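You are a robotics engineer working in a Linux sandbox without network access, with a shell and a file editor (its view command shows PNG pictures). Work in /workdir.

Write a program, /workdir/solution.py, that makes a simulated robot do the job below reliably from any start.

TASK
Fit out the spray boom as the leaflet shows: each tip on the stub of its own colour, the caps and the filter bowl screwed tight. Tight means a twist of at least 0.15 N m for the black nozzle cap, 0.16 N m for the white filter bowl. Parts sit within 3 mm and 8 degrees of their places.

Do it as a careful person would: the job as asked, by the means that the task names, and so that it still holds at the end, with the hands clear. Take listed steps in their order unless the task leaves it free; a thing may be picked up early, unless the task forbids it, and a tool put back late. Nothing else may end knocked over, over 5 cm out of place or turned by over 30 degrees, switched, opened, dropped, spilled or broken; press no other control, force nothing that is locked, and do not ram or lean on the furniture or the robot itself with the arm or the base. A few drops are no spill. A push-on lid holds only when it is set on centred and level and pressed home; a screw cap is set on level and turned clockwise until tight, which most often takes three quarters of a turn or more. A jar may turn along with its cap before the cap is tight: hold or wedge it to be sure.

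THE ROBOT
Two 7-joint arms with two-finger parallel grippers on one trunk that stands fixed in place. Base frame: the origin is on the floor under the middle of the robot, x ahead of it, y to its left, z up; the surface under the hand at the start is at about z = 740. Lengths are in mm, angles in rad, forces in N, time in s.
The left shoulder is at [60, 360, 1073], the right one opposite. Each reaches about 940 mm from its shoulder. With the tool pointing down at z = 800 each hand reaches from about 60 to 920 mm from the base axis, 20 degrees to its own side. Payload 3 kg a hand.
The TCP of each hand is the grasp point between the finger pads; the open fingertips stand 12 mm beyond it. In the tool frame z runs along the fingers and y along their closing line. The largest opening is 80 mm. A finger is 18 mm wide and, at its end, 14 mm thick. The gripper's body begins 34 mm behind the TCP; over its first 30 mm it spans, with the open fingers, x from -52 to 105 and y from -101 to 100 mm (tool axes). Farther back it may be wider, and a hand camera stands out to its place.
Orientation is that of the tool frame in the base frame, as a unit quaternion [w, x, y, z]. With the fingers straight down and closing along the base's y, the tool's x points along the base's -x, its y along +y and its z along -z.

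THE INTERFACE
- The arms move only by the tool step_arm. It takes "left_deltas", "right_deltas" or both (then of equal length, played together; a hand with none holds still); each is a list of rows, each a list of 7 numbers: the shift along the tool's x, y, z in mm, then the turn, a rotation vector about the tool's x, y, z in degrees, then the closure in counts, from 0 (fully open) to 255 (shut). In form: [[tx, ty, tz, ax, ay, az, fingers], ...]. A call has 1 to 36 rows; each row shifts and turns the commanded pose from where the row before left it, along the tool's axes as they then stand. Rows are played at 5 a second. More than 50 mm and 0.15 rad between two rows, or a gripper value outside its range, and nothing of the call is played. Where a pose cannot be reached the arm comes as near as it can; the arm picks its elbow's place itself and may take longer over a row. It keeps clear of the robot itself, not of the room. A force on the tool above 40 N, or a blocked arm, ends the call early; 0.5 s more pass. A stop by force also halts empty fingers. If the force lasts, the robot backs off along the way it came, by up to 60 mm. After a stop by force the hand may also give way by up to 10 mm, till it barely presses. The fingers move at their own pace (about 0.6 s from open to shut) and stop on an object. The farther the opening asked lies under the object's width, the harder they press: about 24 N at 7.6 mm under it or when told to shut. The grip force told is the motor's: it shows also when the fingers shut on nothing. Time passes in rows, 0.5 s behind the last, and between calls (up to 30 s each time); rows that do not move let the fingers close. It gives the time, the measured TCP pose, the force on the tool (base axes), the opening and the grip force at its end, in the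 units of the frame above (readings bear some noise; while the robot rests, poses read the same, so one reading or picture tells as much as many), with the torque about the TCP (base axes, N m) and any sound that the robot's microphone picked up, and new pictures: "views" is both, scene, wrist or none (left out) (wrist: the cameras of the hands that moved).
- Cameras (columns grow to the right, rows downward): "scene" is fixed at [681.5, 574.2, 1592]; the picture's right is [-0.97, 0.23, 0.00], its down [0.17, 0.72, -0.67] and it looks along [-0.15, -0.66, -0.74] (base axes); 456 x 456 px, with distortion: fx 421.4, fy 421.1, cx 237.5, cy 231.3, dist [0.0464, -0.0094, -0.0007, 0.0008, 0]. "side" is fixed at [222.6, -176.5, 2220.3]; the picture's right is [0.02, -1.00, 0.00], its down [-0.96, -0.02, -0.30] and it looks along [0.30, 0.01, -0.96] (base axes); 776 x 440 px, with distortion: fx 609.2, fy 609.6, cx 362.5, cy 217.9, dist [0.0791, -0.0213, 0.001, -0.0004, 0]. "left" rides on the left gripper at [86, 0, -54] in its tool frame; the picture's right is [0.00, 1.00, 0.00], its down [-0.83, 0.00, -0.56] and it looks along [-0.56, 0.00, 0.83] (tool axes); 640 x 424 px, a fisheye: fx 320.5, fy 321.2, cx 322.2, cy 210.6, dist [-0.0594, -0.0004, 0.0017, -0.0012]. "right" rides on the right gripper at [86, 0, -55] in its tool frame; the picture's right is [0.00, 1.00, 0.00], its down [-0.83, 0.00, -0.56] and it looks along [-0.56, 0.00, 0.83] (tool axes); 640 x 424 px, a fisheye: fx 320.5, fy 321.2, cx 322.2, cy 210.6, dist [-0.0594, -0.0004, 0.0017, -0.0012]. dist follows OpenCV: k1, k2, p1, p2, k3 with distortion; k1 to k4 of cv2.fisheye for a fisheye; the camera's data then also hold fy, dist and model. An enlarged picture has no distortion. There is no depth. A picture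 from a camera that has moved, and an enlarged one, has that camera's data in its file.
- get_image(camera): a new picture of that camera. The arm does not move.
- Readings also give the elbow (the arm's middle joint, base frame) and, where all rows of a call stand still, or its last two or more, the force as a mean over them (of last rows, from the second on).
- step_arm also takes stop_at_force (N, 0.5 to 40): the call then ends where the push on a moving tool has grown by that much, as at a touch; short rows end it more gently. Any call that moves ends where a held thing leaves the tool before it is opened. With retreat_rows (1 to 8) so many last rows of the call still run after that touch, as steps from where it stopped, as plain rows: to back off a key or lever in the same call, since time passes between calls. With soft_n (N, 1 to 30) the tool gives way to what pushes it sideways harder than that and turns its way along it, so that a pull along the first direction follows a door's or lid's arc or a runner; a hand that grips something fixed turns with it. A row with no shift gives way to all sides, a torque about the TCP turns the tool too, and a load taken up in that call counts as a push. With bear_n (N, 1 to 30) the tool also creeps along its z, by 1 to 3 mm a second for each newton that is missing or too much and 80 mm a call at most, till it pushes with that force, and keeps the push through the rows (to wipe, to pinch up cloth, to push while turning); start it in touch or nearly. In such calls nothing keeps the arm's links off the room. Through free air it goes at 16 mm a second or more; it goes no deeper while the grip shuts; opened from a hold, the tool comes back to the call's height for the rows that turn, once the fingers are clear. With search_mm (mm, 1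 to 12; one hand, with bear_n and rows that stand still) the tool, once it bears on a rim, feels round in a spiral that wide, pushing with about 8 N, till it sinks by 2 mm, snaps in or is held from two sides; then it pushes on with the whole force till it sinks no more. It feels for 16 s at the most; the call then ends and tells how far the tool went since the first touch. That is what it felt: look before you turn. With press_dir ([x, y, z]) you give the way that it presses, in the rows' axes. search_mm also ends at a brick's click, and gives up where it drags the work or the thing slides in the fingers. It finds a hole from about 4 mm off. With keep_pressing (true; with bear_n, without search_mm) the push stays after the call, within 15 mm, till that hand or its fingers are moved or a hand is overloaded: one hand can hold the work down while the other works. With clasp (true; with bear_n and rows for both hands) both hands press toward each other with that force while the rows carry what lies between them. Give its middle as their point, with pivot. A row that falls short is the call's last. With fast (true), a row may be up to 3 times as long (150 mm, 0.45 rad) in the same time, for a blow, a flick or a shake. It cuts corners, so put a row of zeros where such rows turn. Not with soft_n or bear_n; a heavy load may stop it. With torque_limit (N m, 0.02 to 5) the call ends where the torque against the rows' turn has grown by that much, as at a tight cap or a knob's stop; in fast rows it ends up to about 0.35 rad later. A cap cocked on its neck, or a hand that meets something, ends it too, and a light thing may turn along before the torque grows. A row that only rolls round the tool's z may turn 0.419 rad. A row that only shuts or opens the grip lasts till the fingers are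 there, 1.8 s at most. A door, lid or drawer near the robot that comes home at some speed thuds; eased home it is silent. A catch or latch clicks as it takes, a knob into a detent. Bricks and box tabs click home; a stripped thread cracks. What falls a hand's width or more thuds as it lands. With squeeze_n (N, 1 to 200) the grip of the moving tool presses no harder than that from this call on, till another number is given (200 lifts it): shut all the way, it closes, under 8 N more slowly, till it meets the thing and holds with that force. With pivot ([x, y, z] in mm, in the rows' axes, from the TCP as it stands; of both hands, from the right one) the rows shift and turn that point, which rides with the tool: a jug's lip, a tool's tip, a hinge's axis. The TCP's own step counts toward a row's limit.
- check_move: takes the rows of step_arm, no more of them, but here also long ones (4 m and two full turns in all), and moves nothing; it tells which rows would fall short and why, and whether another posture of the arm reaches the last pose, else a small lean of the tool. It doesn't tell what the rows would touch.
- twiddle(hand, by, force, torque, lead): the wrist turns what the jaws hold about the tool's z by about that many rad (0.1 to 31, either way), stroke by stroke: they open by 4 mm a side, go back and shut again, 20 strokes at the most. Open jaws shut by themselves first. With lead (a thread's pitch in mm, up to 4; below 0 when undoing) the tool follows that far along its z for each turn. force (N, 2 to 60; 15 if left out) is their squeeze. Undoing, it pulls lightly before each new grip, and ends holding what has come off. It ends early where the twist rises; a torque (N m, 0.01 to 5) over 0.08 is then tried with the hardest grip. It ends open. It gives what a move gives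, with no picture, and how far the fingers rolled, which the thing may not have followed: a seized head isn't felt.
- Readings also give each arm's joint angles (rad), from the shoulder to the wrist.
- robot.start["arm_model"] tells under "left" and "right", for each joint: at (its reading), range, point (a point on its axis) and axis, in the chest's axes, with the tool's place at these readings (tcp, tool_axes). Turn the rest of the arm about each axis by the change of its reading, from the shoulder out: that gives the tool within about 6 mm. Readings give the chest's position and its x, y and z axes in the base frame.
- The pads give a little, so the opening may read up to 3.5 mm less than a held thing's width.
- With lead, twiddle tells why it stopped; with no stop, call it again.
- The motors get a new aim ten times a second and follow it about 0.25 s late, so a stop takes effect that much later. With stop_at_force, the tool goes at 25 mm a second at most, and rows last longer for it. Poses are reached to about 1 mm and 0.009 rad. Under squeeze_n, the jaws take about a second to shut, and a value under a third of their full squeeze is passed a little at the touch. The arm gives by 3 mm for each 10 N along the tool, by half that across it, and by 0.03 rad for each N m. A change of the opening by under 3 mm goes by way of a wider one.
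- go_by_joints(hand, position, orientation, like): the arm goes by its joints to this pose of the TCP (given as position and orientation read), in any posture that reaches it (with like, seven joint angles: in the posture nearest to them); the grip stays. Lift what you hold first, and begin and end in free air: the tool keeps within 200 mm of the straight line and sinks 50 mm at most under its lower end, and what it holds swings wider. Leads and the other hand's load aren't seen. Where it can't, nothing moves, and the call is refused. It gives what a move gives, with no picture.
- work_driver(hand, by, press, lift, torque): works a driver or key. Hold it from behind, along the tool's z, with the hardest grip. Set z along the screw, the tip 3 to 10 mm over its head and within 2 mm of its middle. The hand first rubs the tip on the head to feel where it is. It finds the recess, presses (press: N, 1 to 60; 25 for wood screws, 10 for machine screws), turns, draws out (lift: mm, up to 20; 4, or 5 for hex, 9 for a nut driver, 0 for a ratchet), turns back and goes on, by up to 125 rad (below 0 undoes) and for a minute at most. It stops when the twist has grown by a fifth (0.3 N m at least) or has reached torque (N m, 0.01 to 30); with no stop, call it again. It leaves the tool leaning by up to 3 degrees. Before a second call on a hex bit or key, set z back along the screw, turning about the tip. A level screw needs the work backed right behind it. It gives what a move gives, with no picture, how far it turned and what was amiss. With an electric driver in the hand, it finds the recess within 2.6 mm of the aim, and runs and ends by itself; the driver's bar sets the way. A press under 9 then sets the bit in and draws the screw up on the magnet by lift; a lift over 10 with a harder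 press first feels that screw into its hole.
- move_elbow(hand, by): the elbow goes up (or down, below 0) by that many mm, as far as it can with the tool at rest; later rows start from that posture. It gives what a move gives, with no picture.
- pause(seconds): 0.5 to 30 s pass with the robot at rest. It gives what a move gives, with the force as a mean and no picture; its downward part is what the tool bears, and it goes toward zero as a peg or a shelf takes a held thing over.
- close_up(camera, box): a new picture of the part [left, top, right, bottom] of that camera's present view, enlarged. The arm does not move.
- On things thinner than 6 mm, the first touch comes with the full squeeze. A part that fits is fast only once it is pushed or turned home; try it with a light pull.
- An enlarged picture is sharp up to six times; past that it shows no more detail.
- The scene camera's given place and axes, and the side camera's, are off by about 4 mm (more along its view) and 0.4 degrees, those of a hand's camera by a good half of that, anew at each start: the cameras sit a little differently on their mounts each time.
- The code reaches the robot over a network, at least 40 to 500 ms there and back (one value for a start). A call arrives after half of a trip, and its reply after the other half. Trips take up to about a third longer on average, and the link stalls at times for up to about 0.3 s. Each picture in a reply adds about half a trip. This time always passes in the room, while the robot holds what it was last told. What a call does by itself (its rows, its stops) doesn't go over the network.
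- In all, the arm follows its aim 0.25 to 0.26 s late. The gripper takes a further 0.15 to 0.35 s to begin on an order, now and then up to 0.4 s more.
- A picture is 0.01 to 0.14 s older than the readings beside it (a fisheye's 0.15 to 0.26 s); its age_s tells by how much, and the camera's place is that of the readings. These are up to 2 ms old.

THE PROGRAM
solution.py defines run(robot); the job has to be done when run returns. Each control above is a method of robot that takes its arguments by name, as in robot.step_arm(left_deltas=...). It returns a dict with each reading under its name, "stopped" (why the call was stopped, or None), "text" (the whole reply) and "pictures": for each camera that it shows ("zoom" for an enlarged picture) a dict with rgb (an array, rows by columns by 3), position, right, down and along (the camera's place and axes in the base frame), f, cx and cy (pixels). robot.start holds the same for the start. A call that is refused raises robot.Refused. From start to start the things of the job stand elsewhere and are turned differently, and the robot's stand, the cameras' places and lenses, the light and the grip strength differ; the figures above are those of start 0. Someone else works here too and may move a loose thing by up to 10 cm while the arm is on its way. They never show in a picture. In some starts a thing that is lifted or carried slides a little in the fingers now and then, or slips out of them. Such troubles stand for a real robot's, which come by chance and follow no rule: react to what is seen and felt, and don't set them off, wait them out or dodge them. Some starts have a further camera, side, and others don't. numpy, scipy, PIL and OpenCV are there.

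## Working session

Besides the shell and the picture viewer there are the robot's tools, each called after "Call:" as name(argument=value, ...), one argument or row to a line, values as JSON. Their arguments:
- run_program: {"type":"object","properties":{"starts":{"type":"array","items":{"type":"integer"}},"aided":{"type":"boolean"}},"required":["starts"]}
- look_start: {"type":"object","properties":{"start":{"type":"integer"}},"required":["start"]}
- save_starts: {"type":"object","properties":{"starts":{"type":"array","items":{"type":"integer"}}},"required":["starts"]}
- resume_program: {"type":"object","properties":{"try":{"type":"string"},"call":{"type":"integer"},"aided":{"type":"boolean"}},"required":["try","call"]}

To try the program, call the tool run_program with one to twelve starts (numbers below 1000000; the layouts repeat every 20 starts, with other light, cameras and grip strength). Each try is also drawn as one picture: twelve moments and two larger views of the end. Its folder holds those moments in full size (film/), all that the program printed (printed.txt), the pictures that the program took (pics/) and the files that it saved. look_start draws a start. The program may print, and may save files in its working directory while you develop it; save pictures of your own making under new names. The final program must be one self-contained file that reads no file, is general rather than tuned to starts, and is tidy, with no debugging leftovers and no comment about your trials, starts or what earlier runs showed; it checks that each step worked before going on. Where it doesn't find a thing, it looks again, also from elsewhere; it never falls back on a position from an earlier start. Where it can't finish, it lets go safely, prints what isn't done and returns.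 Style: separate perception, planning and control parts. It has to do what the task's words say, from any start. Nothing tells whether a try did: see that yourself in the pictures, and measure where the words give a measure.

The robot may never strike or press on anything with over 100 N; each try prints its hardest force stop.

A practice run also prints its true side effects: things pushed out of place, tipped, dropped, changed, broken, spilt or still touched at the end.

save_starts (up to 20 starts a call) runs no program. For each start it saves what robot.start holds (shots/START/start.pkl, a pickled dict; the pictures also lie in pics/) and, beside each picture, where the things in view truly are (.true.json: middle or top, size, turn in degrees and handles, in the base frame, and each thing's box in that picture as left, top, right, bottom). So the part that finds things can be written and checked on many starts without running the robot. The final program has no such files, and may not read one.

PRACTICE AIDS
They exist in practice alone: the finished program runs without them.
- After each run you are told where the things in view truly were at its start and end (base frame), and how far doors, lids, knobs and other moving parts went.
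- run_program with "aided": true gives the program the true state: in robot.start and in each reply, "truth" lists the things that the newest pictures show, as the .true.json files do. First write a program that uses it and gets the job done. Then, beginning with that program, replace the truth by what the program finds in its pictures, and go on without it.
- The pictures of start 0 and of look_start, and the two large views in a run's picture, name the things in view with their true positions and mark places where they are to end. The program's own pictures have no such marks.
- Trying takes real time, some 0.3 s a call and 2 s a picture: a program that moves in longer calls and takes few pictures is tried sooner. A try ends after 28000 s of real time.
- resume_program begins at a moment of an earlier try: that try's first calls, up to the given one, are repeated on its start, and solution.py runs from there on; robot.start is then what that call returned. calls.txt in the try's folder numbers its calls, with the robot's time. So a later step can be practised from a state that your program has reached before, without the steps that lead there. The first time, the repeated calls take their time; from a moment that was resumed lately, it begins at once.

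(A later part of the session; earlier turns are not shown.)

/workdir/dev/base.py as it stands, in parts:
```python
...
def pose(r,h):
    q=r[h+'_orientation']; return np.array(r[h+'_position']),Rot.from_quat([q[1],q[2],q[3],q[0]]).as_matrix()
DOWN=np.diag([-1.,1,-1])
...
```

View /workdir/dev/m.png

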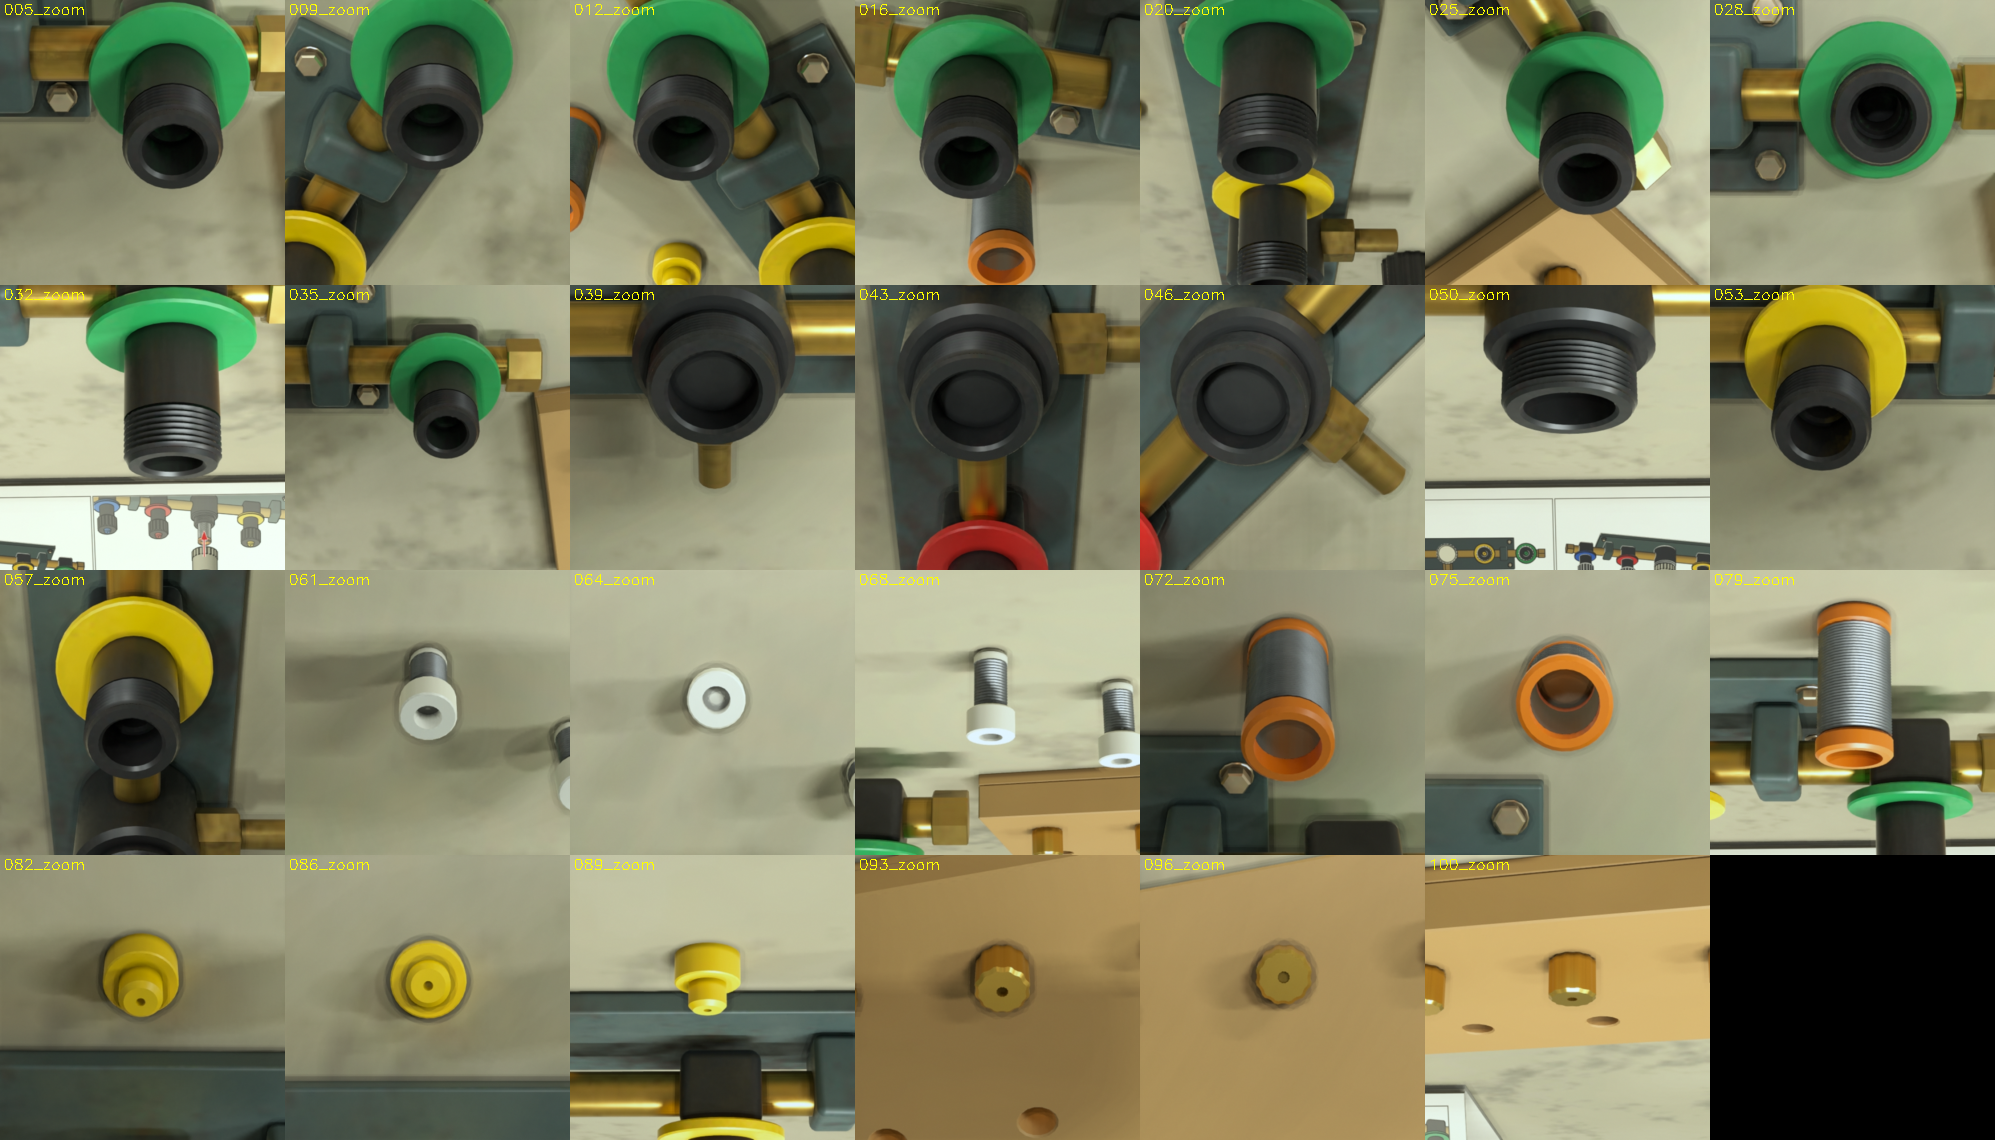

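```bash
cd /workdir/dev; cat > fit0.py <<'E'
import numpy as np, cv2, pickle
from scipy.spatial.transform import Rotation as Rot
from scipy.optimize import least_squares
def unit(v): return v/np.linalg.norm(v,axis=-1,keepdims=True)
class View:
    def __init__(s,pic):
        s.pic=pic; s.rgb=pic['rgb']; s.img=cv2.GaussianBlur(np.sqrt(s.rgb.astype(np.float32)+8)*16,(0,0),1.0)
        s.p0=np.array(pic['position']); s.R0=Rot.from_matrix(np.c_[pic['right'],pic['down'],pic['along']]).as_matrix()
        s.set(np.zeros(6))
    def set(s,d): s.p=s.p0+s.R0@d[:3]; s.R=s.R0@Rot.from_rotvec(d[3:]*1e-2).as_matrix()
    def proj(s,X):
        c=(X-s.p)@s.R
        return c[...,:2]/c[...,2:]*s.pic['f']+[s.pic['cx'],s.pic['cy']]
    def strength(s,u,n,offs):
        pts=u[:,None]+n[:,None]*offs[None,:,None]
        v=cv2.remap(s.img,pts[...,0].astype(np.float32),pts[...,1].astype(np.float32),cv2.INTER_LINEAR,borderMode=cv2.BORDER_REPLICATE)
        return np.linalg.norm(np.gradient(v,axis=1),axis=2)
    def normals(s,X,T):
        u=s.proj(X); t=unit(s.proj(X+.01*T)-u); return u,np.c_[-t[:,1],t[:,0]]
    def match(s,X,T,reach):
        u,n=s.normals(X,T); offs=np.arange(-reach-1,reach+2.)
        g=s.strength(u,n,offs)
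        mid=g[:,1:-1]; pk=(mid>=g[:,:-2])&(mid>g[:,2:])
        sc=pk*mid*np.exp(-.5*(offs[1:-1]/reach)**2*2)
        k=sc.argmax(1)+1; i=np.arange(len(u)); a,b,c=g[i,k-1],g[i,k],g[i,k+1]
        o=offs[k]+np.clip(.5*(a-c)/np.minimum(a-2*b+c,-1e-6),-.5,.5)
        w=np.where(sc.max(1)>0,b**2/(b**2+9),0)*((u>4)&(u<635)).all(1)
        return u+n*o[:,None],n,w
def section(poly):
    m=np.zeros((1400,400),np.uint8); cv2.fillPoly(m,[np.int32(np.round(np.array(poly)*10+[0,700]))],1); return cv2.erode(m,np.ones((5,5)))
def visible(m,L,eye):
    d=unit(eye-L); t=np.geomspace(.5,80,60)
    P=L[:,None]+d[:,None]*t[None,:,None]
    r=np.hypot(P[...,0],P[...,1]); z=P[...,2]
    return ~m[np.clip(z*10+700,0,1399).astype(int),np.clip(r*10,0,399).astype(int)].any(1)
def circ(r,z,a): return np.c_[r*np.cos(a),r*np.sin(a),z+0*a],np.c_[-np.sin(a),np.cos(a),0*a]
def draw(v,X,col=(0,255,255)):
    im=v.rgb[...,::-1].copy()
    for u in v.proj(X):
        if 0<=u[0]<639 and 0<=u[1]<639: cv2.circle(im,(int(u[0]*16),int(u[1]*16)),12,col,-1,cv2.LINE_AA,4)
    return im
def tile(ims,cols,w):
    ims=[cv2.resize(i,(w,int(w*i.shape[0]/i.shape[1])),interpolation=cv2.INTER_AREA) for i in ims]
    H=max(i.shape[0] for i in ims); ims=[np.pad(i,((0,H-i.shape[0]),(0,0),(0,0))) for i in ims]
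    while len(ims)%cols: ims.append(ims[0]*0)
    return np.vstack([np.hstack(ims[i:i+cols]) for i in range(0,len(ims),cols)])
E
cat > ba0.py <<'E'
from fit0 import *
import sys
np.set_printoptions(precision=2,suppress=True,linewidth=150)
def go(D,C,name):
    tags=list(C); V=[(tags.index(d[0]),View(d[3])) for d in D if d[0] in C]
    # circles r,z relative to ring top
    cs=np.array([[21,0],[21,-3],[12,0],[10.6,37],[8.5,37],[7.5,36],[12,35]],float)
    x=np.r_[np.zeros(6),np.ravel([C[t] for t in tags]),cs.ravel()]; n=len(tags); x0=x.copy()
    a=np.linspace(0,2*np.pi,120,endpoint=False)
    for it,reach in enumerate((40,30,25,20,15,12,8,8,6,5,4,3,3,3)):
        cs=x[6+3*n:].reshape(-1,2); top=cs[3,1]; rr=cs[0,0]; rs=cs[2,0]
        m=section([(0,-3),(rr,-3),(rr,0),(rs,0),cs[6],cs[3],cs[4],cs[5],(7.5,20),(0,20)])
        M=[]
        for k,v in V:
            v.set(x[:6]); c=x[6+3*k:9+3*k]
            for j,(r,z) in enumerate(cs):
                if reach>8 and j not in(0,2,3): continue
                L,T=circ(r,z,a); ok=visible(m,L,v.p-c)
                if ok.sum(): M.append((k,v,j,a[ok])+v.match(c+L[ok],T[ok],reach))
        def res(x):
            out=[]
            for k,v in V: v.set(x[:6])
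            for k,v,j,aa,u,nn,w in M:
                r,z=x[6+3*n+2*j:8+3*n+2*j]
                out.append(w*((v.proj(x[6+3*k:9+3*k]+circ(r,z,aa)[0])-u)*nn).sum(1))
            pr=np.r_[x[:6]/3,(x-x0)[6+3*n:]*.3,100*x[7+3*n],100*x[11+3*n]]
            return np.r_[np.concatenate(out),pr]
        s=least_squares(res,x,loss='cauchy',f_scale=max(reach/4,1),max_nfev=8); x=s.x
        print(reach,np.median(abs(s.fun)),x[:6],x[6:6+3*n])
    print(x[6+3*n:].reshape(-1,2))
    ims=[]
    for k,v in V:
        v.set(x[:6]); X=np.vstack([x[6+3*k:9+3*k]+circ(*x[6+3*n+2*j:8+3*n+2*j],aa)[0] for kk,vv,j,aa,*_ in M if vv is v]); ims.append(draw(v,X))
        # per view shift
        A=np.vstack([nn*w[:,None] for kk,vv,j,aa,u,nn,w in M if vv is v]); b=np.concatenate([w*((v.proj(x[6+3*k:9+3*k]+circ(*x[6+3*n+2*j:8+3*n+2*j],aa)[0])-u)*nn).sum(1) for kk,vv,j,aa,u,nn,w in M if vv is v])
        print('view shift px',np.linalg.lstsq(A,b,rcond=None)[0])
    cv2.imwrite(name+'.png',tile(ims,4,480)); np.save(name+'.npy',x)
go(pickle.load(open('../runs/007_start0/D.pkl','rb')),{'green':[649.2,55.5,776],'yellow':[651,-27,776]},'baL')
go(pickle.load(open('../runs/006_start0/D.pkl','rb')),{'red':[654,-190,776],'blue':[655,-272,776]},'baR')
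E
python3 ba0.py
```

```text
40 3.53481627203778 [-0.1   0.43 -3.08 -0.76  0.09  1.02] [649.83  55.69 779.96 650.24 -31.11 779.5 ]
30 2.365818718950303 [ 0.28  0.19  0.03 -0.83 -0.11  1.21] [649.97  55.58 766.46 649.85 -31.54 766.53]
25 2.19127762693165 [ 0.34  0.82 -0.04 -0.63 -0.11  0.55] [649.9   55.55 760.05 649.73 -31.52 760.39]
20 2.039252482415402 [ 0.53  0.95  0.03 -0.6  -0.18  0.32] [649.89  55.51 774.98 649.73 -31.51 775.32]
15 1.861117889626106 [ 0.62  1.08  0.12 -0.57 -0.21  0.05] [649.88  55.49 778.87 649.74 -31.51 779.2 ]
12 1.7428352239929499 [ 0.69  1.15  0.03 -0.55 -0.23 -0.25] [649.86  55.49 778.45 649.76 -31.53 778.78]
8 1.0625298394316116 [ 0.88  1.82  0.11 -0.49 -0.32 -0.24] [649.84  55.5  778.98 649.76 -31.52 779.24]
8 1.0575885635072588 [ 0.79  2.25  0.53 -0.42 -0.28 -0.27] [649.82  55.47 779.74 649.76 -31.46 780.14]
6 0.6912749408135728 [ 0.84  2.46  0.86 -0.38 -0.31 -0.27] [649.82  55.45 801.96 649.76 -31.43 802.41]
5 0.4969613745329968 [ 0.89  2.59  0.97 -0.42 -0.34 -0.31] [649.82  55.43 785.92 649.76 -31.42 786.4 ]
4 0.4293415666793795 [ 0.88  2.59  1.67 -0.41 -0.34 -0.26] [649.83  55.4  311.13 649.76 -31.4  311.61]
3 0.09342552617574558 [ 0.87  2.74  0.23 -0.32 -0.33 -0.32] [649.79  55.45 782.81 649.76 -31.46 783.39]
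3 0.3772617966519473 [ 0.86  2.78  0.26 -0.27 -0.33 -0.32] [649.77  55.44 782.86 649.79 -31.47 783.5 ]
3 0.3916258273250359 [ 0.88  2.66  1.43 -0.37 -0.34 -0.23] [649.82  55.41  58.55 649.77 -31.42  59.06]
[[  21.87  720.94]
 [  21.     -3.  ]
 [   8.91 -919.08]
 [  10.6    34.57]
 [   8.5  -205.64]
 [   7.27  756.42]
 [  11.94  755.12]]
view shift px [-0.13 -0.87]
view shift px [-0.12 -0.08]
view shift px [ 1.34 -0.72]
view shift px [-0.55 -0.22]
view shift px [-0.41  0.62]
view shift px [ 0.91 -0.95]
view shift px [0.09 0.54]
view shift px [0.91 0.49]
view shift px [-0.   -0.06]
view shift px [-0.29  0.  ]
view shift px [-0.31 -0.77]
40 8.23475858767463 [-0.67 -7.67 45.94 -5.78  0.75 -1.56] [ 653.2  -191.38  785.7   653.77 -272.62  784.75]
30 3.009912893630544 [-1.16 -9.82 44.29 -7.07  1.36 -2.42] [ 651.89 -190.47  785.02  652.47 -273.49  784.31]
25 2.068317807918324 [-0.47 -9.31 29.1  -5.93  0.85 -2.1 ] [ 651.18 -189.4   785.66  651.51 -274.08  785.47]
20 1.6084884524905827 [-1.06 -9.25 21.59 -5.85  1.31 -2.18] [ 650.78 -188.84  786.41  651.1  -274.03  786.44]
15 0.11940811691651382 [ -0.39 -10.42  11.54  -6.08   0.9   -1.23] [ 650.38 -188.    782.46  650.59 -274.25  782.53]
12 0.8690146149007171 [-0.51 -6.38 11.66 -3.6   0.9  -2.16] [ 650.33 -188.28  782.83  650.64 -274.42  783.16]
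8 0.40642382231944346 [-0.48 -6.28 10.79 -3.62  0.82 -2.04] [ 650.27 -188.33  783.62  650.59 -274.59  783.72]
8 0.38204223232936696 [-0.35 -6.18  7.79 -3.52  0.7  -1.7 ] [ 650.14 -188.16  722.92  650.46 -274.74  722.9 ]
6 0.3978605914118104 [ 0.46 -4.45 -6.34 -2.4   0.25 -1.19] [ 649.63 -187.27  780.55  649.87 -275.06  780.69]
5 0.1528217130747778 [ 0.6  -3.44 -9.68 -1.85  0.17 -1.05] [ 649.52 -187.08  785.29  649.71 -275.18  785.46]
4 0.0 [  0.62  -3.55 -15.12  -1.9    0.14  -0.89] [ 649.3  -186.77  779.32  649.48 -275.31  779.56]
3 0.03373254809746326 [  0.48  -3.09 -19.54  -1.62   0.23  -0.87] [ 649.11 -186.48  782.27  649.29 -275.42  782.53]
3 0.03703774773350263 [  0.56  -3.34 -19.53  -1.77   0.18  -0.74] [ 649.13 -186.49  781.98  649.29 -275.42  782.27]
3 0.009484802227673644 [  0.6   -3.11 -18.82  -1.66   0.15  -0.64] [ 649.19 -186.54  782.16  649.32 -275.38  782.43]
[[  24.58   -2.07]
 [  24.51   -5.28]
 [  13.41  -45.13]
 [  10.6  -222.24]
 [   8.5   252.73]
 [   7.5  -923.98]
 [  13.42   39.53]]
view shift px [0.04 0.87]
view shift px [-0.13  0.22]
view shift px [0.06 1.66]
view shift px [-0.05 -0.34]
view shift px [ 0.01 -0.41]
view shift px [ 0.27 -0.61]
view shift px [ 0.46 -0.05]
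view shift px [ 0.34 -0.08]
view shift px [0.17 0.42]
view shift px [-0.49  0.17]
```

View /workdir/dev/baL.png

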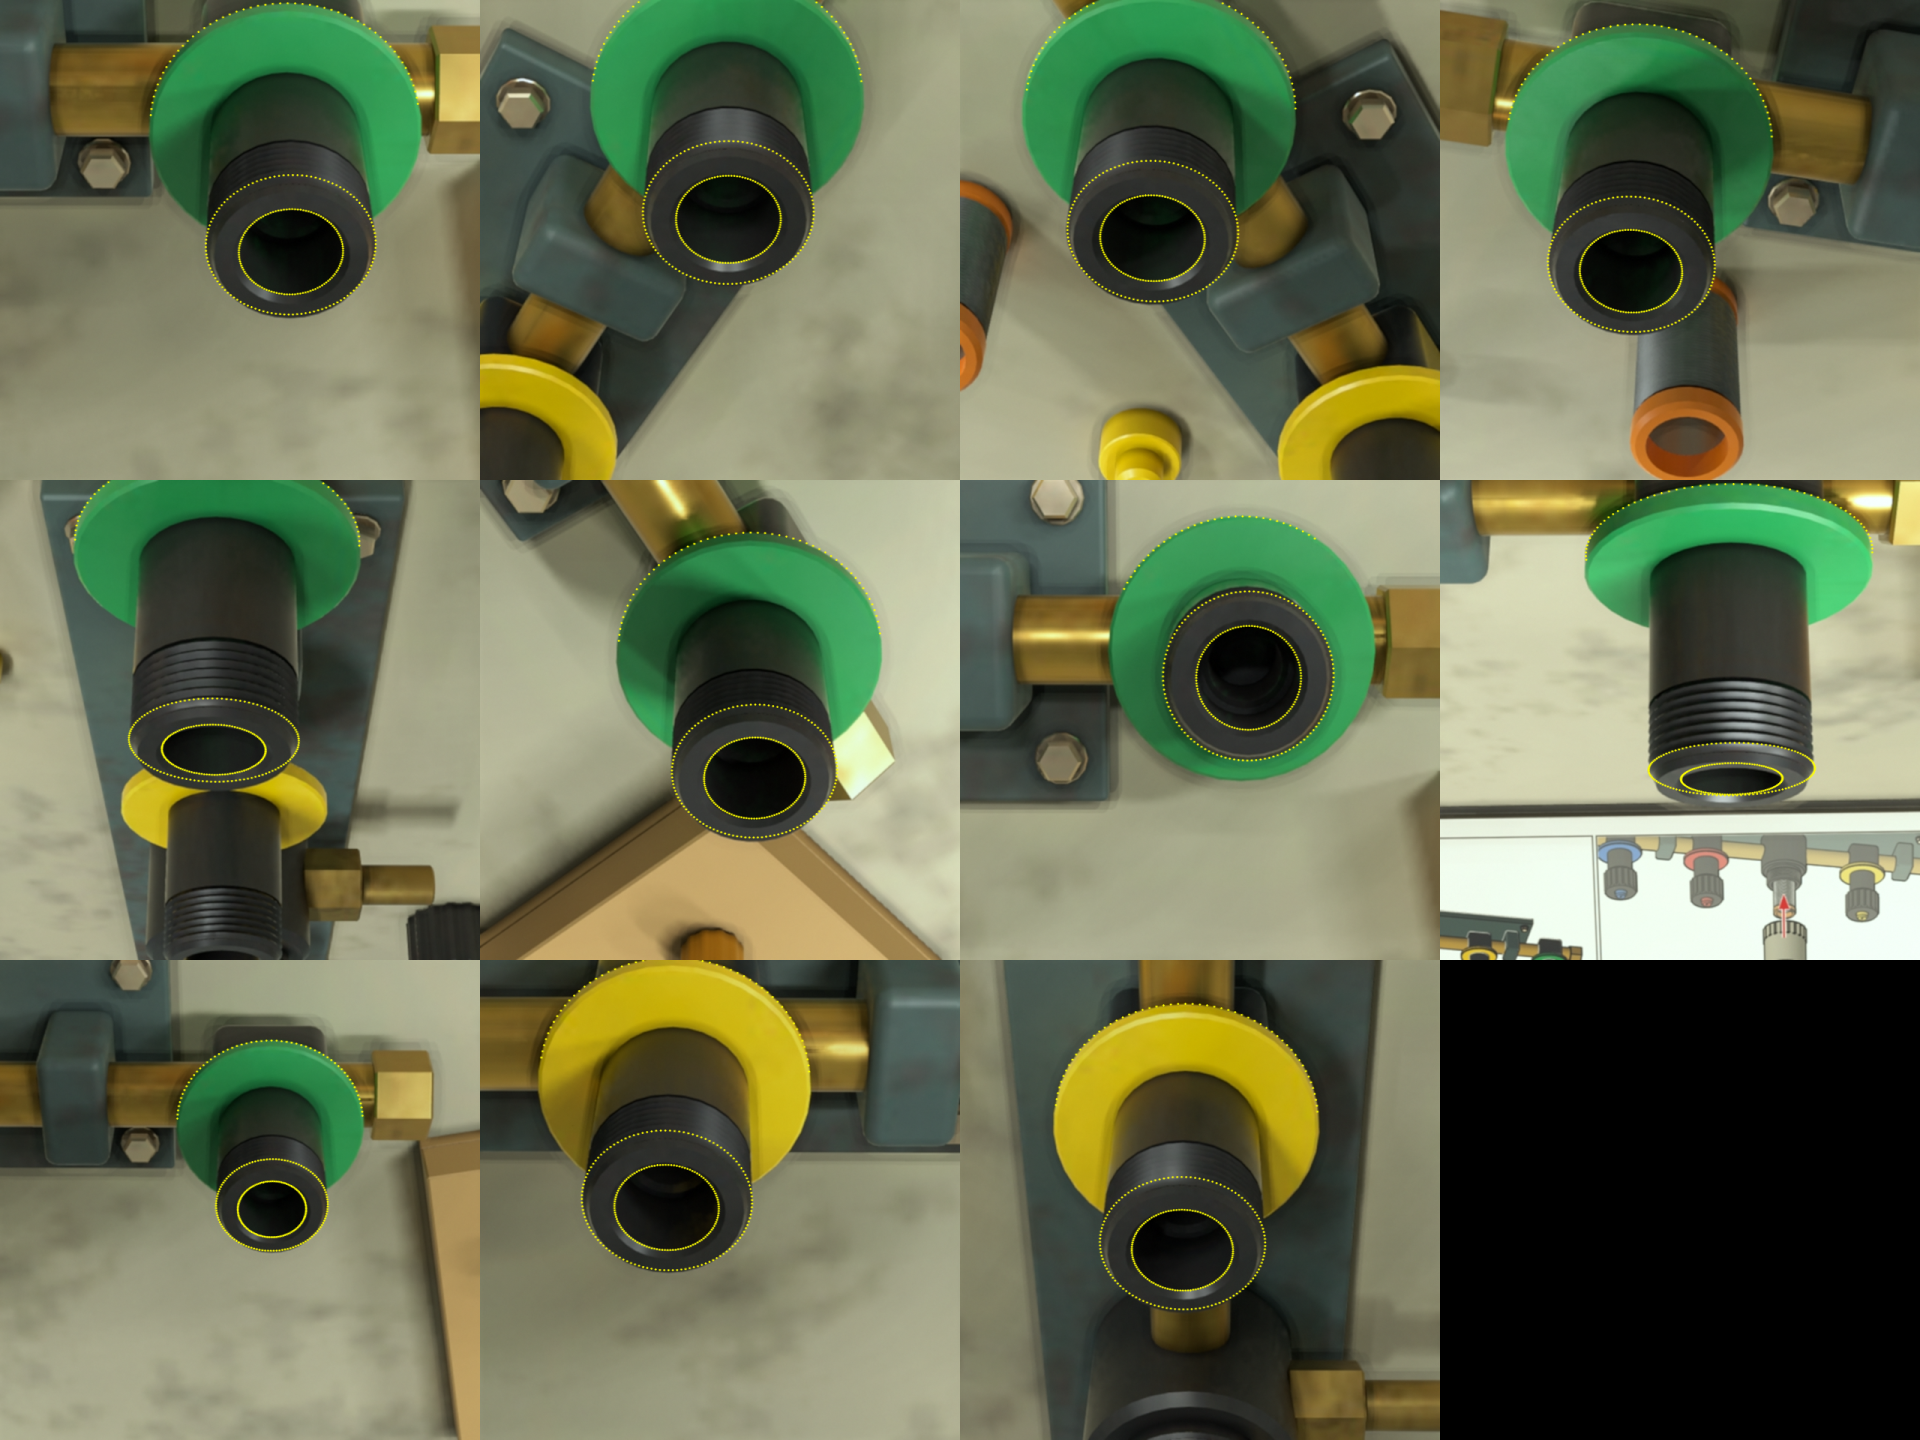

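```bash
cd /workdir/dev; python3 - <<'E'
s=open('ba0.py').read()
s=s.replace("pr=np.r_[x[:6]/3,(x-x0)[6+3*n:]*.3,100*x[7+3*n],100*x[11+3*n]]\n            return np.r_[np.concatenate(out),pr]","pr=np.r_[x[:6]*[1,1,1,10,10,10]*(3 if reach>8 else .5),(x-x0)[6+3*n:]*(30 if reach>12 else 1),100*x[11+3*n]]\n            o=np.concatenate(out); f=max(reach/4,1); return np.r_[np.sign(o)*f*np.sqrt(np.log1p((o/f)**2)),pr]")
s=s.replace("loss='cauchy',f_scale=max(reach/4,1),","")
s=s.replace("cs=np.array([[21,0],[21,-3],[12,0],[10.6,37],[8.5,37],[7.5,36],[12,35]],float)","cs=np.array([[21.5,-.3],[21.5,-3],[12,0],[10.6,37],[8.3,37],[7.3,36],[12,35]],float)")
s=s.replace("[651,-27,776]","[649.8,-31.5,776]").replace("[654,-190,776]","[649.7,-187.5,776]").replace("[655,-272,776]","[649.7,-274.5,776]").replace("(40,30,25,20,15,12,8,8,6,5,4,3,3,3)","(40,30,25,20,15,12,12,8,8,6,5,4,4,3,3,3)")
open('ba0.py','w').write(s)
E
python3 ba0.py | grep -v '^[1-9][0-9] \|^[4-8] '
cat > hough.py <<'E'
from fit0 import *
import matplotlib; matplotlib.use('Agg'); import matplotlib.pyplot as plt
E
python3 hough.py
```

```text
3 0.22554634704891274 [ 0.8   2.92 -1.24 -0.3  -0.3   0.02] [649.84  55.5  782.92 649.76 -31.49 783.3 ]
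3 0.21868260135717005 [ 0.81  2.93 -1.17 -0.31 -0.3   0.03] [649.84  55.5  782.93 649.76 -31.49 783.31]
3 0.22299620423623387 [ 0.79  2.92 -1.15 -0.31 -0.3   0.02] [649.84  55.5  782.93 649.76 -31.49 783.31]
[[22.15 -3.6 ]
 [21.5  -3.  ]
 [12.09  0.  ]
 [ 9.25 35.51]
 [ 8.05 37.04]
 [ 6.84 35.39]
 [11.44 34.43]]
view shift px [-0.21 -0.58]
view shift px [0.1  0.07]
view shift px [ 0.24 -0.52]
view shift px [-0.09  0.07]
view shift px [-0.    0.57]
view shift px [ 0.2  -0.27]
view shift px [-0.12  0.  ]
view shift px [ 0.61 -0.19]
view shift px [ 0.05 -0.03]
view shift px [-0.27 -0.01]
view shift px [-0.14 -0.25]
3 0.32808492529499456 [  2.05   1.14 -14.73   0.26  -0.65   0.13] [ 649.55 -186.84  782.15  649.45 -275.2   782.29]
3 0.3265518520833631 [  2.     1.15 -14.68   0.26  -0.62   0.09] [ 649.55 -186.85  782.15  649.46 -275.21  782.3 ]
3 0.32174772873964425 [  1.99   1.16 -14.72   0.27  -0.62   0.09] [ 649.54 -186.84  782.16  649.45 -275.21  782.29]
[[23.92 -3.89]
 [21.5  -3.  ]
 [13.03 -0.  ]
 [13.03 33.8 ]
 [ 8.75 40.29]
 [ 7.86 37.89]
 [12.62 37.99]]
view shift px [-0.73 -0.48]
view shift px [-0.45  0.61]
view shift px [0.04 0.33]
view shift px [0.44 0.05]
view shift px [-1.17  0.02]
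view shift px [ 0.09 -1.42]
view shift px [ 0.37 -0.49]
view shift px [0.32 0.04]
view shift px [0.17 0.33]
view shift px [-0.78  0.72]Traceback (most recent call last):
  File "/workdir/dev/hough.py", line 2, in <module>
    import matplotlib; matplotlib.use('Agg'); import matplotlib.pyplot as plt
    ^^^^^^^^^^^^^^^^^
ModuleNotFoundError: No module named 'matplotlib'
```

```bash
cd /workdir/dev; cat > hough.py <<'E'
from fit0 import *
def tensor(v):
    gx=cv2.Sobel(v.img,cv2.CV_32F,1,0,ksize=1)/2; gy=cv2.Sobel(v.img,cv2.CV_32F,0,1,ksize=1)/2
    return np.dstack([(gx*gx).sum(2),(gx*gy).sum(2),(gy*gy).sum(2)])
def heat(VC,rr,zz):
    H=np.zeros((len(zz),len(rr))); a=np.linspace(0,2*np.pi,48,endpoint=False)
    R,Z=np.meshgrid(rr,zz)
    for v,c in VC:
        J=tensor(v)
        for t in a:
            X=np.dstack([c[0]+R*np.cos(t),c[1]+R*np.sin(t),Z]); u=v.proj(X); tt=unit(v.proj(X+.01*np.array([-np.sin(t),np.cos(t),0]))-u)
            j=cv2.remap(J,u[...,0].astype(np.float32),u[...,1].astype(np.float32),cv2.INTER_LINEAR)
            nx,ny=-tt[...,1],tt[...,0]
            s=np.sqrt(np.maximum(j[...,0]*nx*nx+2*j[...,1]*nx*ny+j[...,2]*ny*ny,0))-np.sqrt(np.maximum(j[...,0]*ny*ny-2*j[...,1]*nx*ny+j[...,2]*nx*nx,0))
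            s=np.maximum(s,0); H+=s/(s+3)
    return H/len(a)/len(VC)
def show(H,rr,zz,name,k=2):
    im=cv2.applyColorMap(np.uint8(np.clip(H/H.max(),0,1)*255),cv2.COLORMAP_INFERNO)[::-1]; im=cv2.resize(im,None,fx=k,fy=k,interpolation=cv2.INTER_CUBIC)
    im=cv2.copyMakeBorder(im,0,20,34,0,0)
    for r in range(0,int(rr[-1]),2): x=int(34+(r-rr[0])*10*k); cv2.line(im,(x,im.shape[0]-20),(x,im.shape[0]-15),(255,255,255)); cv2.putText(im,str(r),(x-5,im.shape[0]-3),0,.35,(255,255,255))
    for z in range(int(zz[0])+1,int(zz[-1]),2): y=int((zz[-1]-z)*10*k); cv2.line(im,(30,y),(34,y),(255,255,255)); cv2.putText(im,str(z),(2,y+4),0,.35,(255,255,255))
    from scipy.ndimage import maximum_filter
    pk=np.argwhere((H==maximum_filter(H,7))&(H>.55*H.max()))
    print(name,[(round(float(rr[j]),1),round(float(zz[i]),1),round(float(H[i,j]),2)) for i,j in sorted(pk,key=lambda p:-H[p[0],p[1]])[:14]])
    return im
if __name__=='__main__':
    D=pickle.load(open('../runs/007_start0/D.pkl','rb')); x=np.load('baL.npy')
    def views(tag):
        V=[View(d[3]) for d in D if d[0]==tag]
        for v in V: v.set(x[:6])
        return V
    rr=np.arange(0,27,.1); zz=np.arange(774,824,.1)
    a=show(heat([(v,x[6:8]) for v in views('green')]+[(v,x[9:11]) for v in views('yellow')],rr,zz),rr,zz,'stub')
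    b=show(heat([(v,(649.7,-109.5)) for v in views('neck')],rr,zz),rr,zz,'neck')
    cv2.imwrite('m.png',np.hstack([a,b]))
E
python3 hough.py
```

```text
stub [(7.4, 815.4, 0.77), (10.9, 816.3, 0.62), (22.1, 782.3, 0.6), (8.2, 816.4, 0.58), (12.2, 814.2, 0.55), (22.5, 780.8, 0.52), (12.2, 804.7, 0.51), (11.6, 815.2, 0.5), (12.4, 805.8, 0.47), (12.2, 783.1, 0.44)]
neck [(11.5, 801.3, 0.64), (12.5, 802.4, 0.6), (17.1, 800.2, 0.55), (15.7, 802.4, 0.55), (22.2, 785.2, 0.48), (16.6, 801.5, 0.43), (10.9, 803.0, 0.41), (9.0, 795.7, 0.4), (17.2, 791.1, 0.39), (9.7, 794.5, 0.38), (20.1, 787.1, 0.38), (9.6, 796.6, 0.38), (17.4, 792.1, 0.37), (17.8, 792.0, 0.37)]
```

View /workdir/dev/m.png

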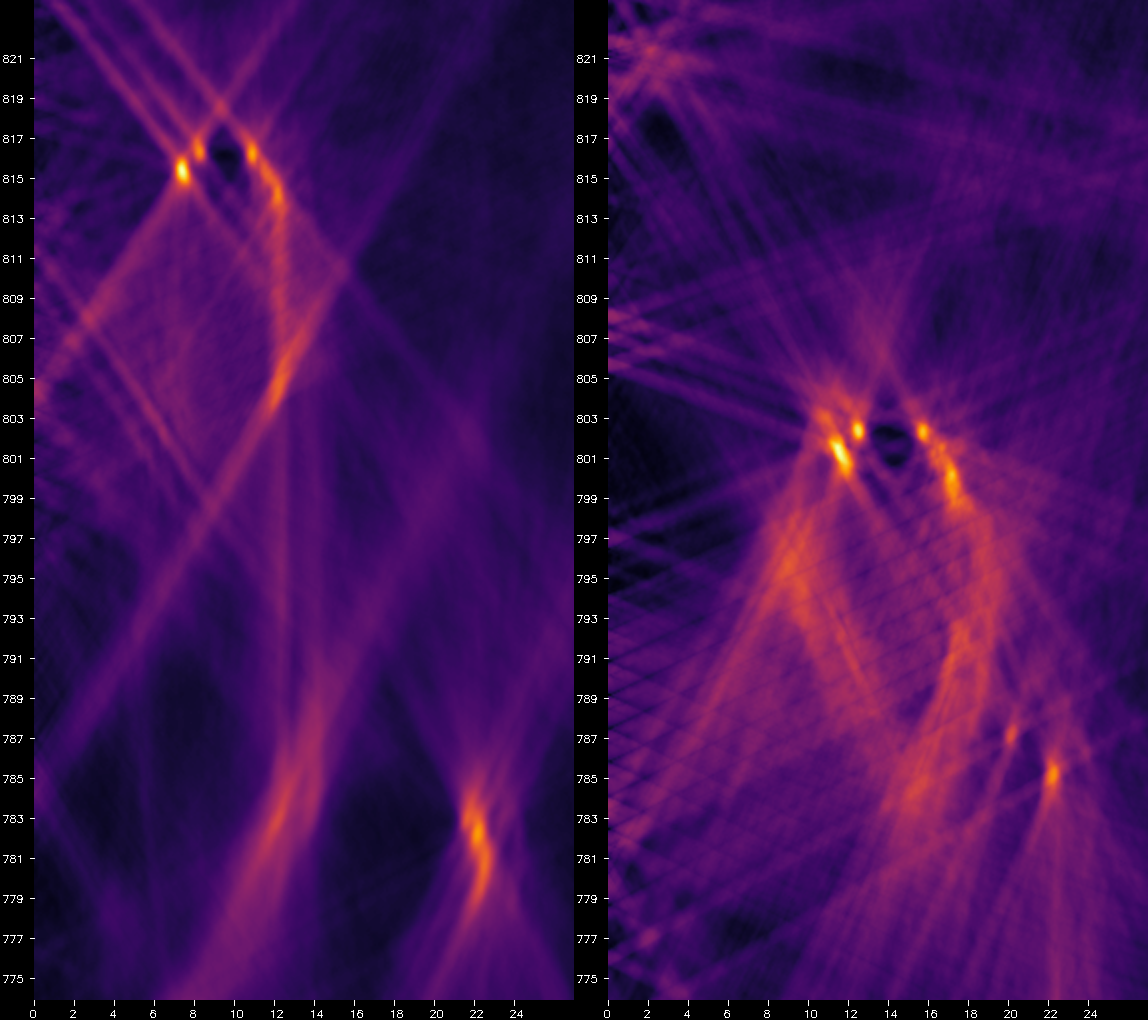

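```bash
cd /workdir/dev; python3 - <<'E'
s=open('ba0.py').read()
s=s.replace("[[21.5,-.3],[21.5,-3],[12,0],[10.6,37],[8.3,37],[7.3,36],[12,35]]","[[21.9,-.3],[22,-3],[12,0],[10.85,33],[8.15,33],[7.35,32],[12,31]]").replace(",776]",",783]").replace("(40,30,25,20,15,12,12,8,8,6,5,4,4,3,3,3)","(40,30,25,20,15,13,13,8,6,5,4,4,3,3,3,3)").replace("(30 if reach>12 else 1)","(300 if reach>4 else 3)").replace("section([(0,-3),(rr,-3),(rr,0)","section([(0,-3),(22,-3),(22,0)")
s=s.replace("if reach>8 and j not in(0,2,3)","if reach>15 and j not in(0,2,3)").replace("np.median(abs(s.fun))","np.median(abs(s.fun)).round(2)")
open('ba0.py','w').write(s)
E
python3 ba0.py | grep -v '^[1-9][0-9] \|^[5-8] '
cat > hough2.py <<'E'
from hough import *
from scipy.optimize import minimize
out=[]
for run,cal,items in(('007','baL',[('strainer',(554,104),766,(6.9,3)),('screen',(588,36),784,(10.5,8)),('tip',(588,-36),757,(1.,4.5)),('core',(683,218),772,(1.3,6))]),('006','baR',[('cap',(476,-402),762,(6,14.5)),('bowl',None,790,(17,))])):
    D=pickle.load(open(f'../runs/{run}_start0/D.pkl','rb')); x=np.load(cal+'.npy')
    for tag,c,top,rs in items:
        V=[View(d[3]) for d in D if d[0]==tag]
        for v in V: v.set(x[:6])
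        best=[]
        rr=np.arange(0.5,22,.15); zz=np.arange(top-6,top+6,.3)
        def score(c): 
            H=heat([(v,c) for v in V],rr,zz); return -np.sort(H.ravel())[-10:].mean()
        if c is None:
            g=[(score((a,b)),a,b) for a in np.arange(764,778,1.5) for b in np.arange(-578,-566,1.5)]; c=min(g)[1:]
        r=minimize(score,c,method='Nelder-Mead',options=dict(initial_simplex=np.array(c)+np.array([[-.5,-.5],[.5,0],[0,.5]]),xatol=.03,fatol=1)); c=r.x; print(tag,c.round(2))
        rr=np.arange(0,22 if tag in('bowl','cap') else 13,.1); zz=np.arange(738,795,.1)
        out.append(show(heat([(v,c) for v in V],rr,zz),rr,zz,tag,k=1.8))
cv2.imwrite('m.png',np.hstack(out))
E
python3 hough2.py
```

```text
4 0.43 [ 0.88  2.63  1.28 -0.41 -0.33 -0.2 ] [649.83  55.42 783.09 649.77 -31.41 783.6 ]
4 0.42 [ 0.87  2.62  1.11 -0.4  -0.33 -0.25] [649.82  55.43 783.03 649.77 -31.42 783.53]
3 0.39 [ 0.87  2.63  1.14 -0.4  -0.33 -0.26] [649.83  55.43 783.04 649.77 -31.42 783.54]
3 0.39 [ 0.87  2.63  1.07 -0.4  -0.33 -0.27] [649.82  55.43 783.03 649.76 -31.42 783.53]
3 0.38 [ 0.87  2.63  1.11 -0.4  -0.33 -0.26] [649.83  55.43 783.03 649.77 -31.42 783.53]
3 0.38 [ 0.87  2.63  1.07 -0.4  -0.33 -0.27] [649.82  55.43 783.02 649.76 -31.42 783.52]
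[[21.96 -0.59]
 [21.86 -3.65]
 [11.95  0.  ]
 [10.74 32.88]
 [ 8.1  33.03]
 [ 7.29 32.  ]
 [11.94 30.63]]
view shift px [-0.2  -0.69]
view shift px [0.03 0.17]
view shift px [ 1.26 -0.66]
view shift px [-0.67 -0.16]
view shift px [-0.5   0.97]
view shift px [ 0.8  -0.75]
view shift px [0.01 0.57]
view shift px [ 0.94 -0.01]
view shift px [-0.03  0.03]
view shift px [-0.42  0.29]
view shift px [-0.29 -0.46]
4 0.41 [ 1.31 -0.71 -7.28 -0.55 -0.25 -0.11] [ 649.75 -187.17  782.65  649.78 -275.05  782.7 ]
4 0.41 [ 1.35 -0.54 -7.66 -0.45 -0.27 -0.09] [ 649.74 -187.15  782.61  649.77 -275.05  782.65]
3 0.39 [ 1.35 -0.46 -7.67 -0.4  -0.28 -0.08] [ 649.74 -187.15  782.62  649.76 -275.05  782.66]
3 0.39 [ 1.36 -0.44 -7.64 -0.39 -0.28 -0.08] [ 649.74 -187.15  782.63  649.76 -275.05  782.66]
3 0.38 [ 1.36 -0.43 -7.66 -0.39 -0.28 -0.08] [ 649.74 -187.15  782.63  649.76 -275.05  782.66]
3 0.38 [ 1.37 -0.42 -7.61 -0.38 -0.28 -0.07] [ 649.75 -187.15  782.63  649.76 -275.05  782.67]
[[23.15 -0.72]
 [23.21 -3.47]
 [12.65 -0.  ]
 [11.35 34.64]
 [ 8.59 34.7 ]
 [ 7.7  33.7 ]
 [12.61 32.25]]
view shift px [-0.29 -0.48]
view shift px [-1.32  1.59]
view shift px [0.06 0.53]
view shift px [ 0.34 -0.27]
view shift px [-0.32 -0.3 ]
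view shift px [-0.35 -0.87]
view shift px [ 0.22 -0.24]
view shift px [ 0.31 -0.16]
view shift px [1.15 0.43]
view shift px [-1.58  0.62]
strainer [553.43 104.4 ]
strainer [(3.3, 766.1, 0.73), (6.9, 765.8, 0.7), (1.8, 763.8, 0.5), (0.8, 746.7, 0.5), (4.9, 741.5, 0.49), (3.0, 764.0, 0.48), (2.9, 767.4, 0.47), (6.9, 758.6, 0.46), (4.8, 743.6, 0.45), (1.8, 765.7, 0.45), (5.0, 740.1, 0.44), (0.0, 747.9, 0.43), (0.7, 748.6, 0.42), (6.7, 741.3, 0.41)]
screen [587.57  36.34]
screen [(7.9, 784.2, 0.77), (10.9, 783.2, 0.76), (9.9, 784.2, 0.65), (11.0, 779.3, 0.59), (10.6, 746.7, 0.52), (10.5, 746.3, 0.52), (10.7, 747.2, 0.52), (10.8, 740.6, 0.5), (11.0, 741.5, 0.5), (11.0, 745.4, 0.48), (10.8, 785.4, 0.46), (7.9, 778.2, 0.45), (7.6, 781.7, 0.43)]
tip [587.57 -35.66]
tip [(1.1, 757.3, 0.82), (9.6, 749.0, 0.72), (5.6, 756.0, 0.71), (4.2, 757.5, 0.6), (11.1, 741.4, 0.51), (9.6, 740.8, 0.51), (9.3, 740.2, 0.51), (9.5, 741.8, 0.49), (1.0, 758.9, 0.48), (7.0, 756.5, 0.48), (5.4, 749.5, 0.47), (6.8, 749.7, 0.45)]
core [682.8  218.21]
core [(1.4, 771.9, 0.83), (6.9, 771.1, 0.55), (5.9, 771.9, 0.54)]
cap [ 475.68 -401.79]
cap [(6.5, 763.0, 0.8), (15.6, 763.0, 0.72), (6.4, 761.0, 0.52), (16.7, 761.9, 0.51)]
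bowl [ 767.18 -575.17]
bowl [(21.1, 791.5, 0.43), (21.5, 741.3, 0.29), (21.5, 741.8, 0.29), (21.6, 742.4, 0.29), (21.5, 789.9, 0.29), (20.8, 794.9, 0.28), (18.4, 794.7, 0.25), (18.6, 792.8, 0.25), (19.6, 738.5, 0.25)]
```

View /workdir/dev/m.png

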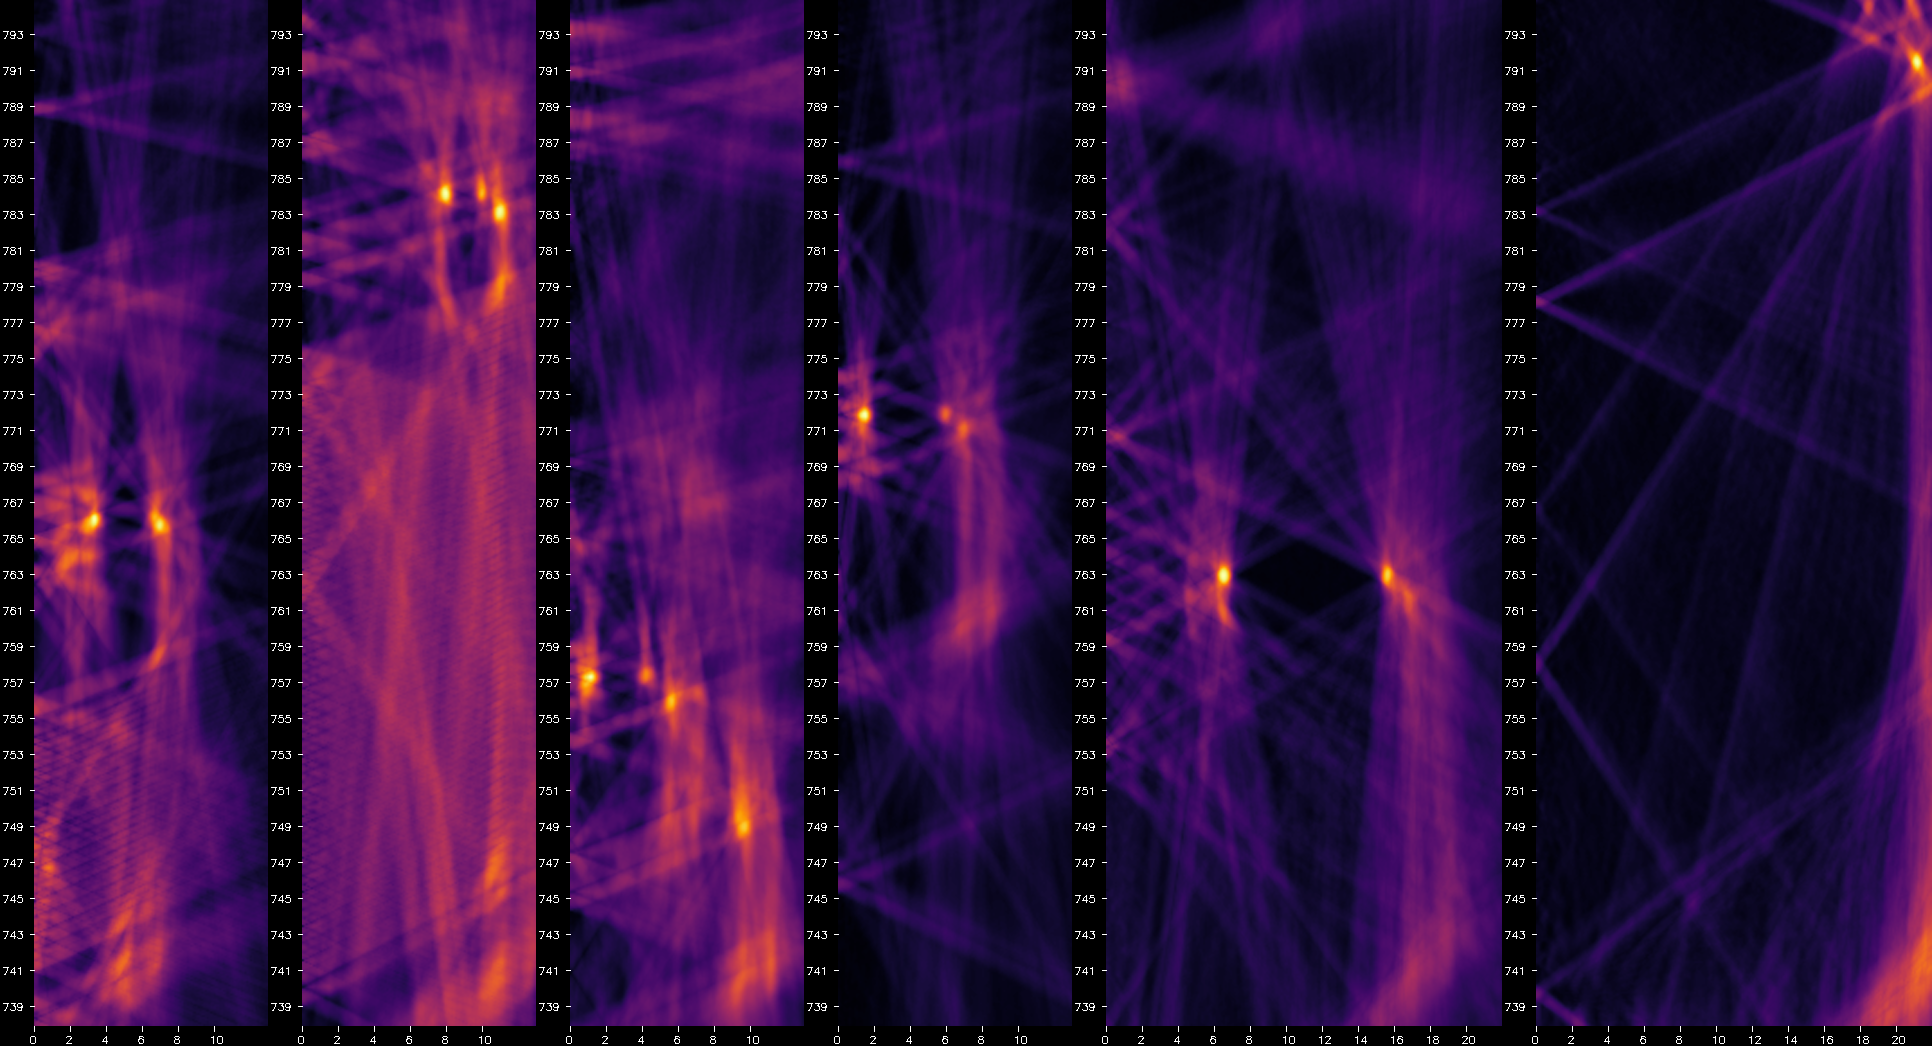

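```bash
cd /workdir; cat dev/base.py > solution.py; cat >> solution.py <<'E'
def run(robot):
    np.set_printoptions(precision=2,suppress=True)
    h='left'; p,R=pose(robot.start,h); st={'p':p,'g':255}
    def go(t,n,hold=0,**k):
        d=DOWN.T@(np.array(t,float)-st['p'])/n; st['p']=np.array(t,float)
        r=robot.step_arm(left_deltas=[list(d)+[0,0,0,st['g']]]*n+[[0]*6+[st['g']]]*hold,**k)
        p,R=pose(r,h); print(r['clock'],t,n,hold,'err',p-t,np.degrees(Rot.from_matrix(R@DOWN.T).as_rotvec()),r['left_force'],r['stopped'] or '')
        return r
    for x,y in((560,-30),(640,60),(760,90)):
        go([x,y,900],8)
        go([x,y,900],1,1)
        for z in range(896,880,-4): go([x,y,z],4)
        go([x,y,900],4)
        go([x,y,880],4,stop_at_force=10)
        go([x,y,900],4)
        go([x,y,880],30)
    go([470,150,900],12)
    go([470,150,770],6)
    r=go([470,150,740],15,stop_at_force=3); print(r['text'][:900])
    r=robot.pause(seconds=1); print(r['text'][:260])
    r=robot.step_arm(left_deltas=[[0,0,-10,0,0,0,255]]); print(r['text'][:200])
    r=robot.step_arm(left_deltas=[[0,0,7,0,0,0,255]]); print(r['text'][:200])
    r=robot.step_arm(left_deltas=[[0,0,0,0,0,0,255]]*10,bear_n=5); print(r['text'][:900])
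    r=robot.pause(seconds=1); print(r['text'][:260])
    r=robot.step_arm(left_deltas=[[0,0,-10,0,0,0,255]]); print(r['text'][:200])
    print(robot.check_move(left_deltas=[[-500,0,-50,0,0,0,0]]))
    print(robot.check_move(left_deltas=[[0,0,-50,0,0,0,0]]))
E
```

```text
(no output)
```

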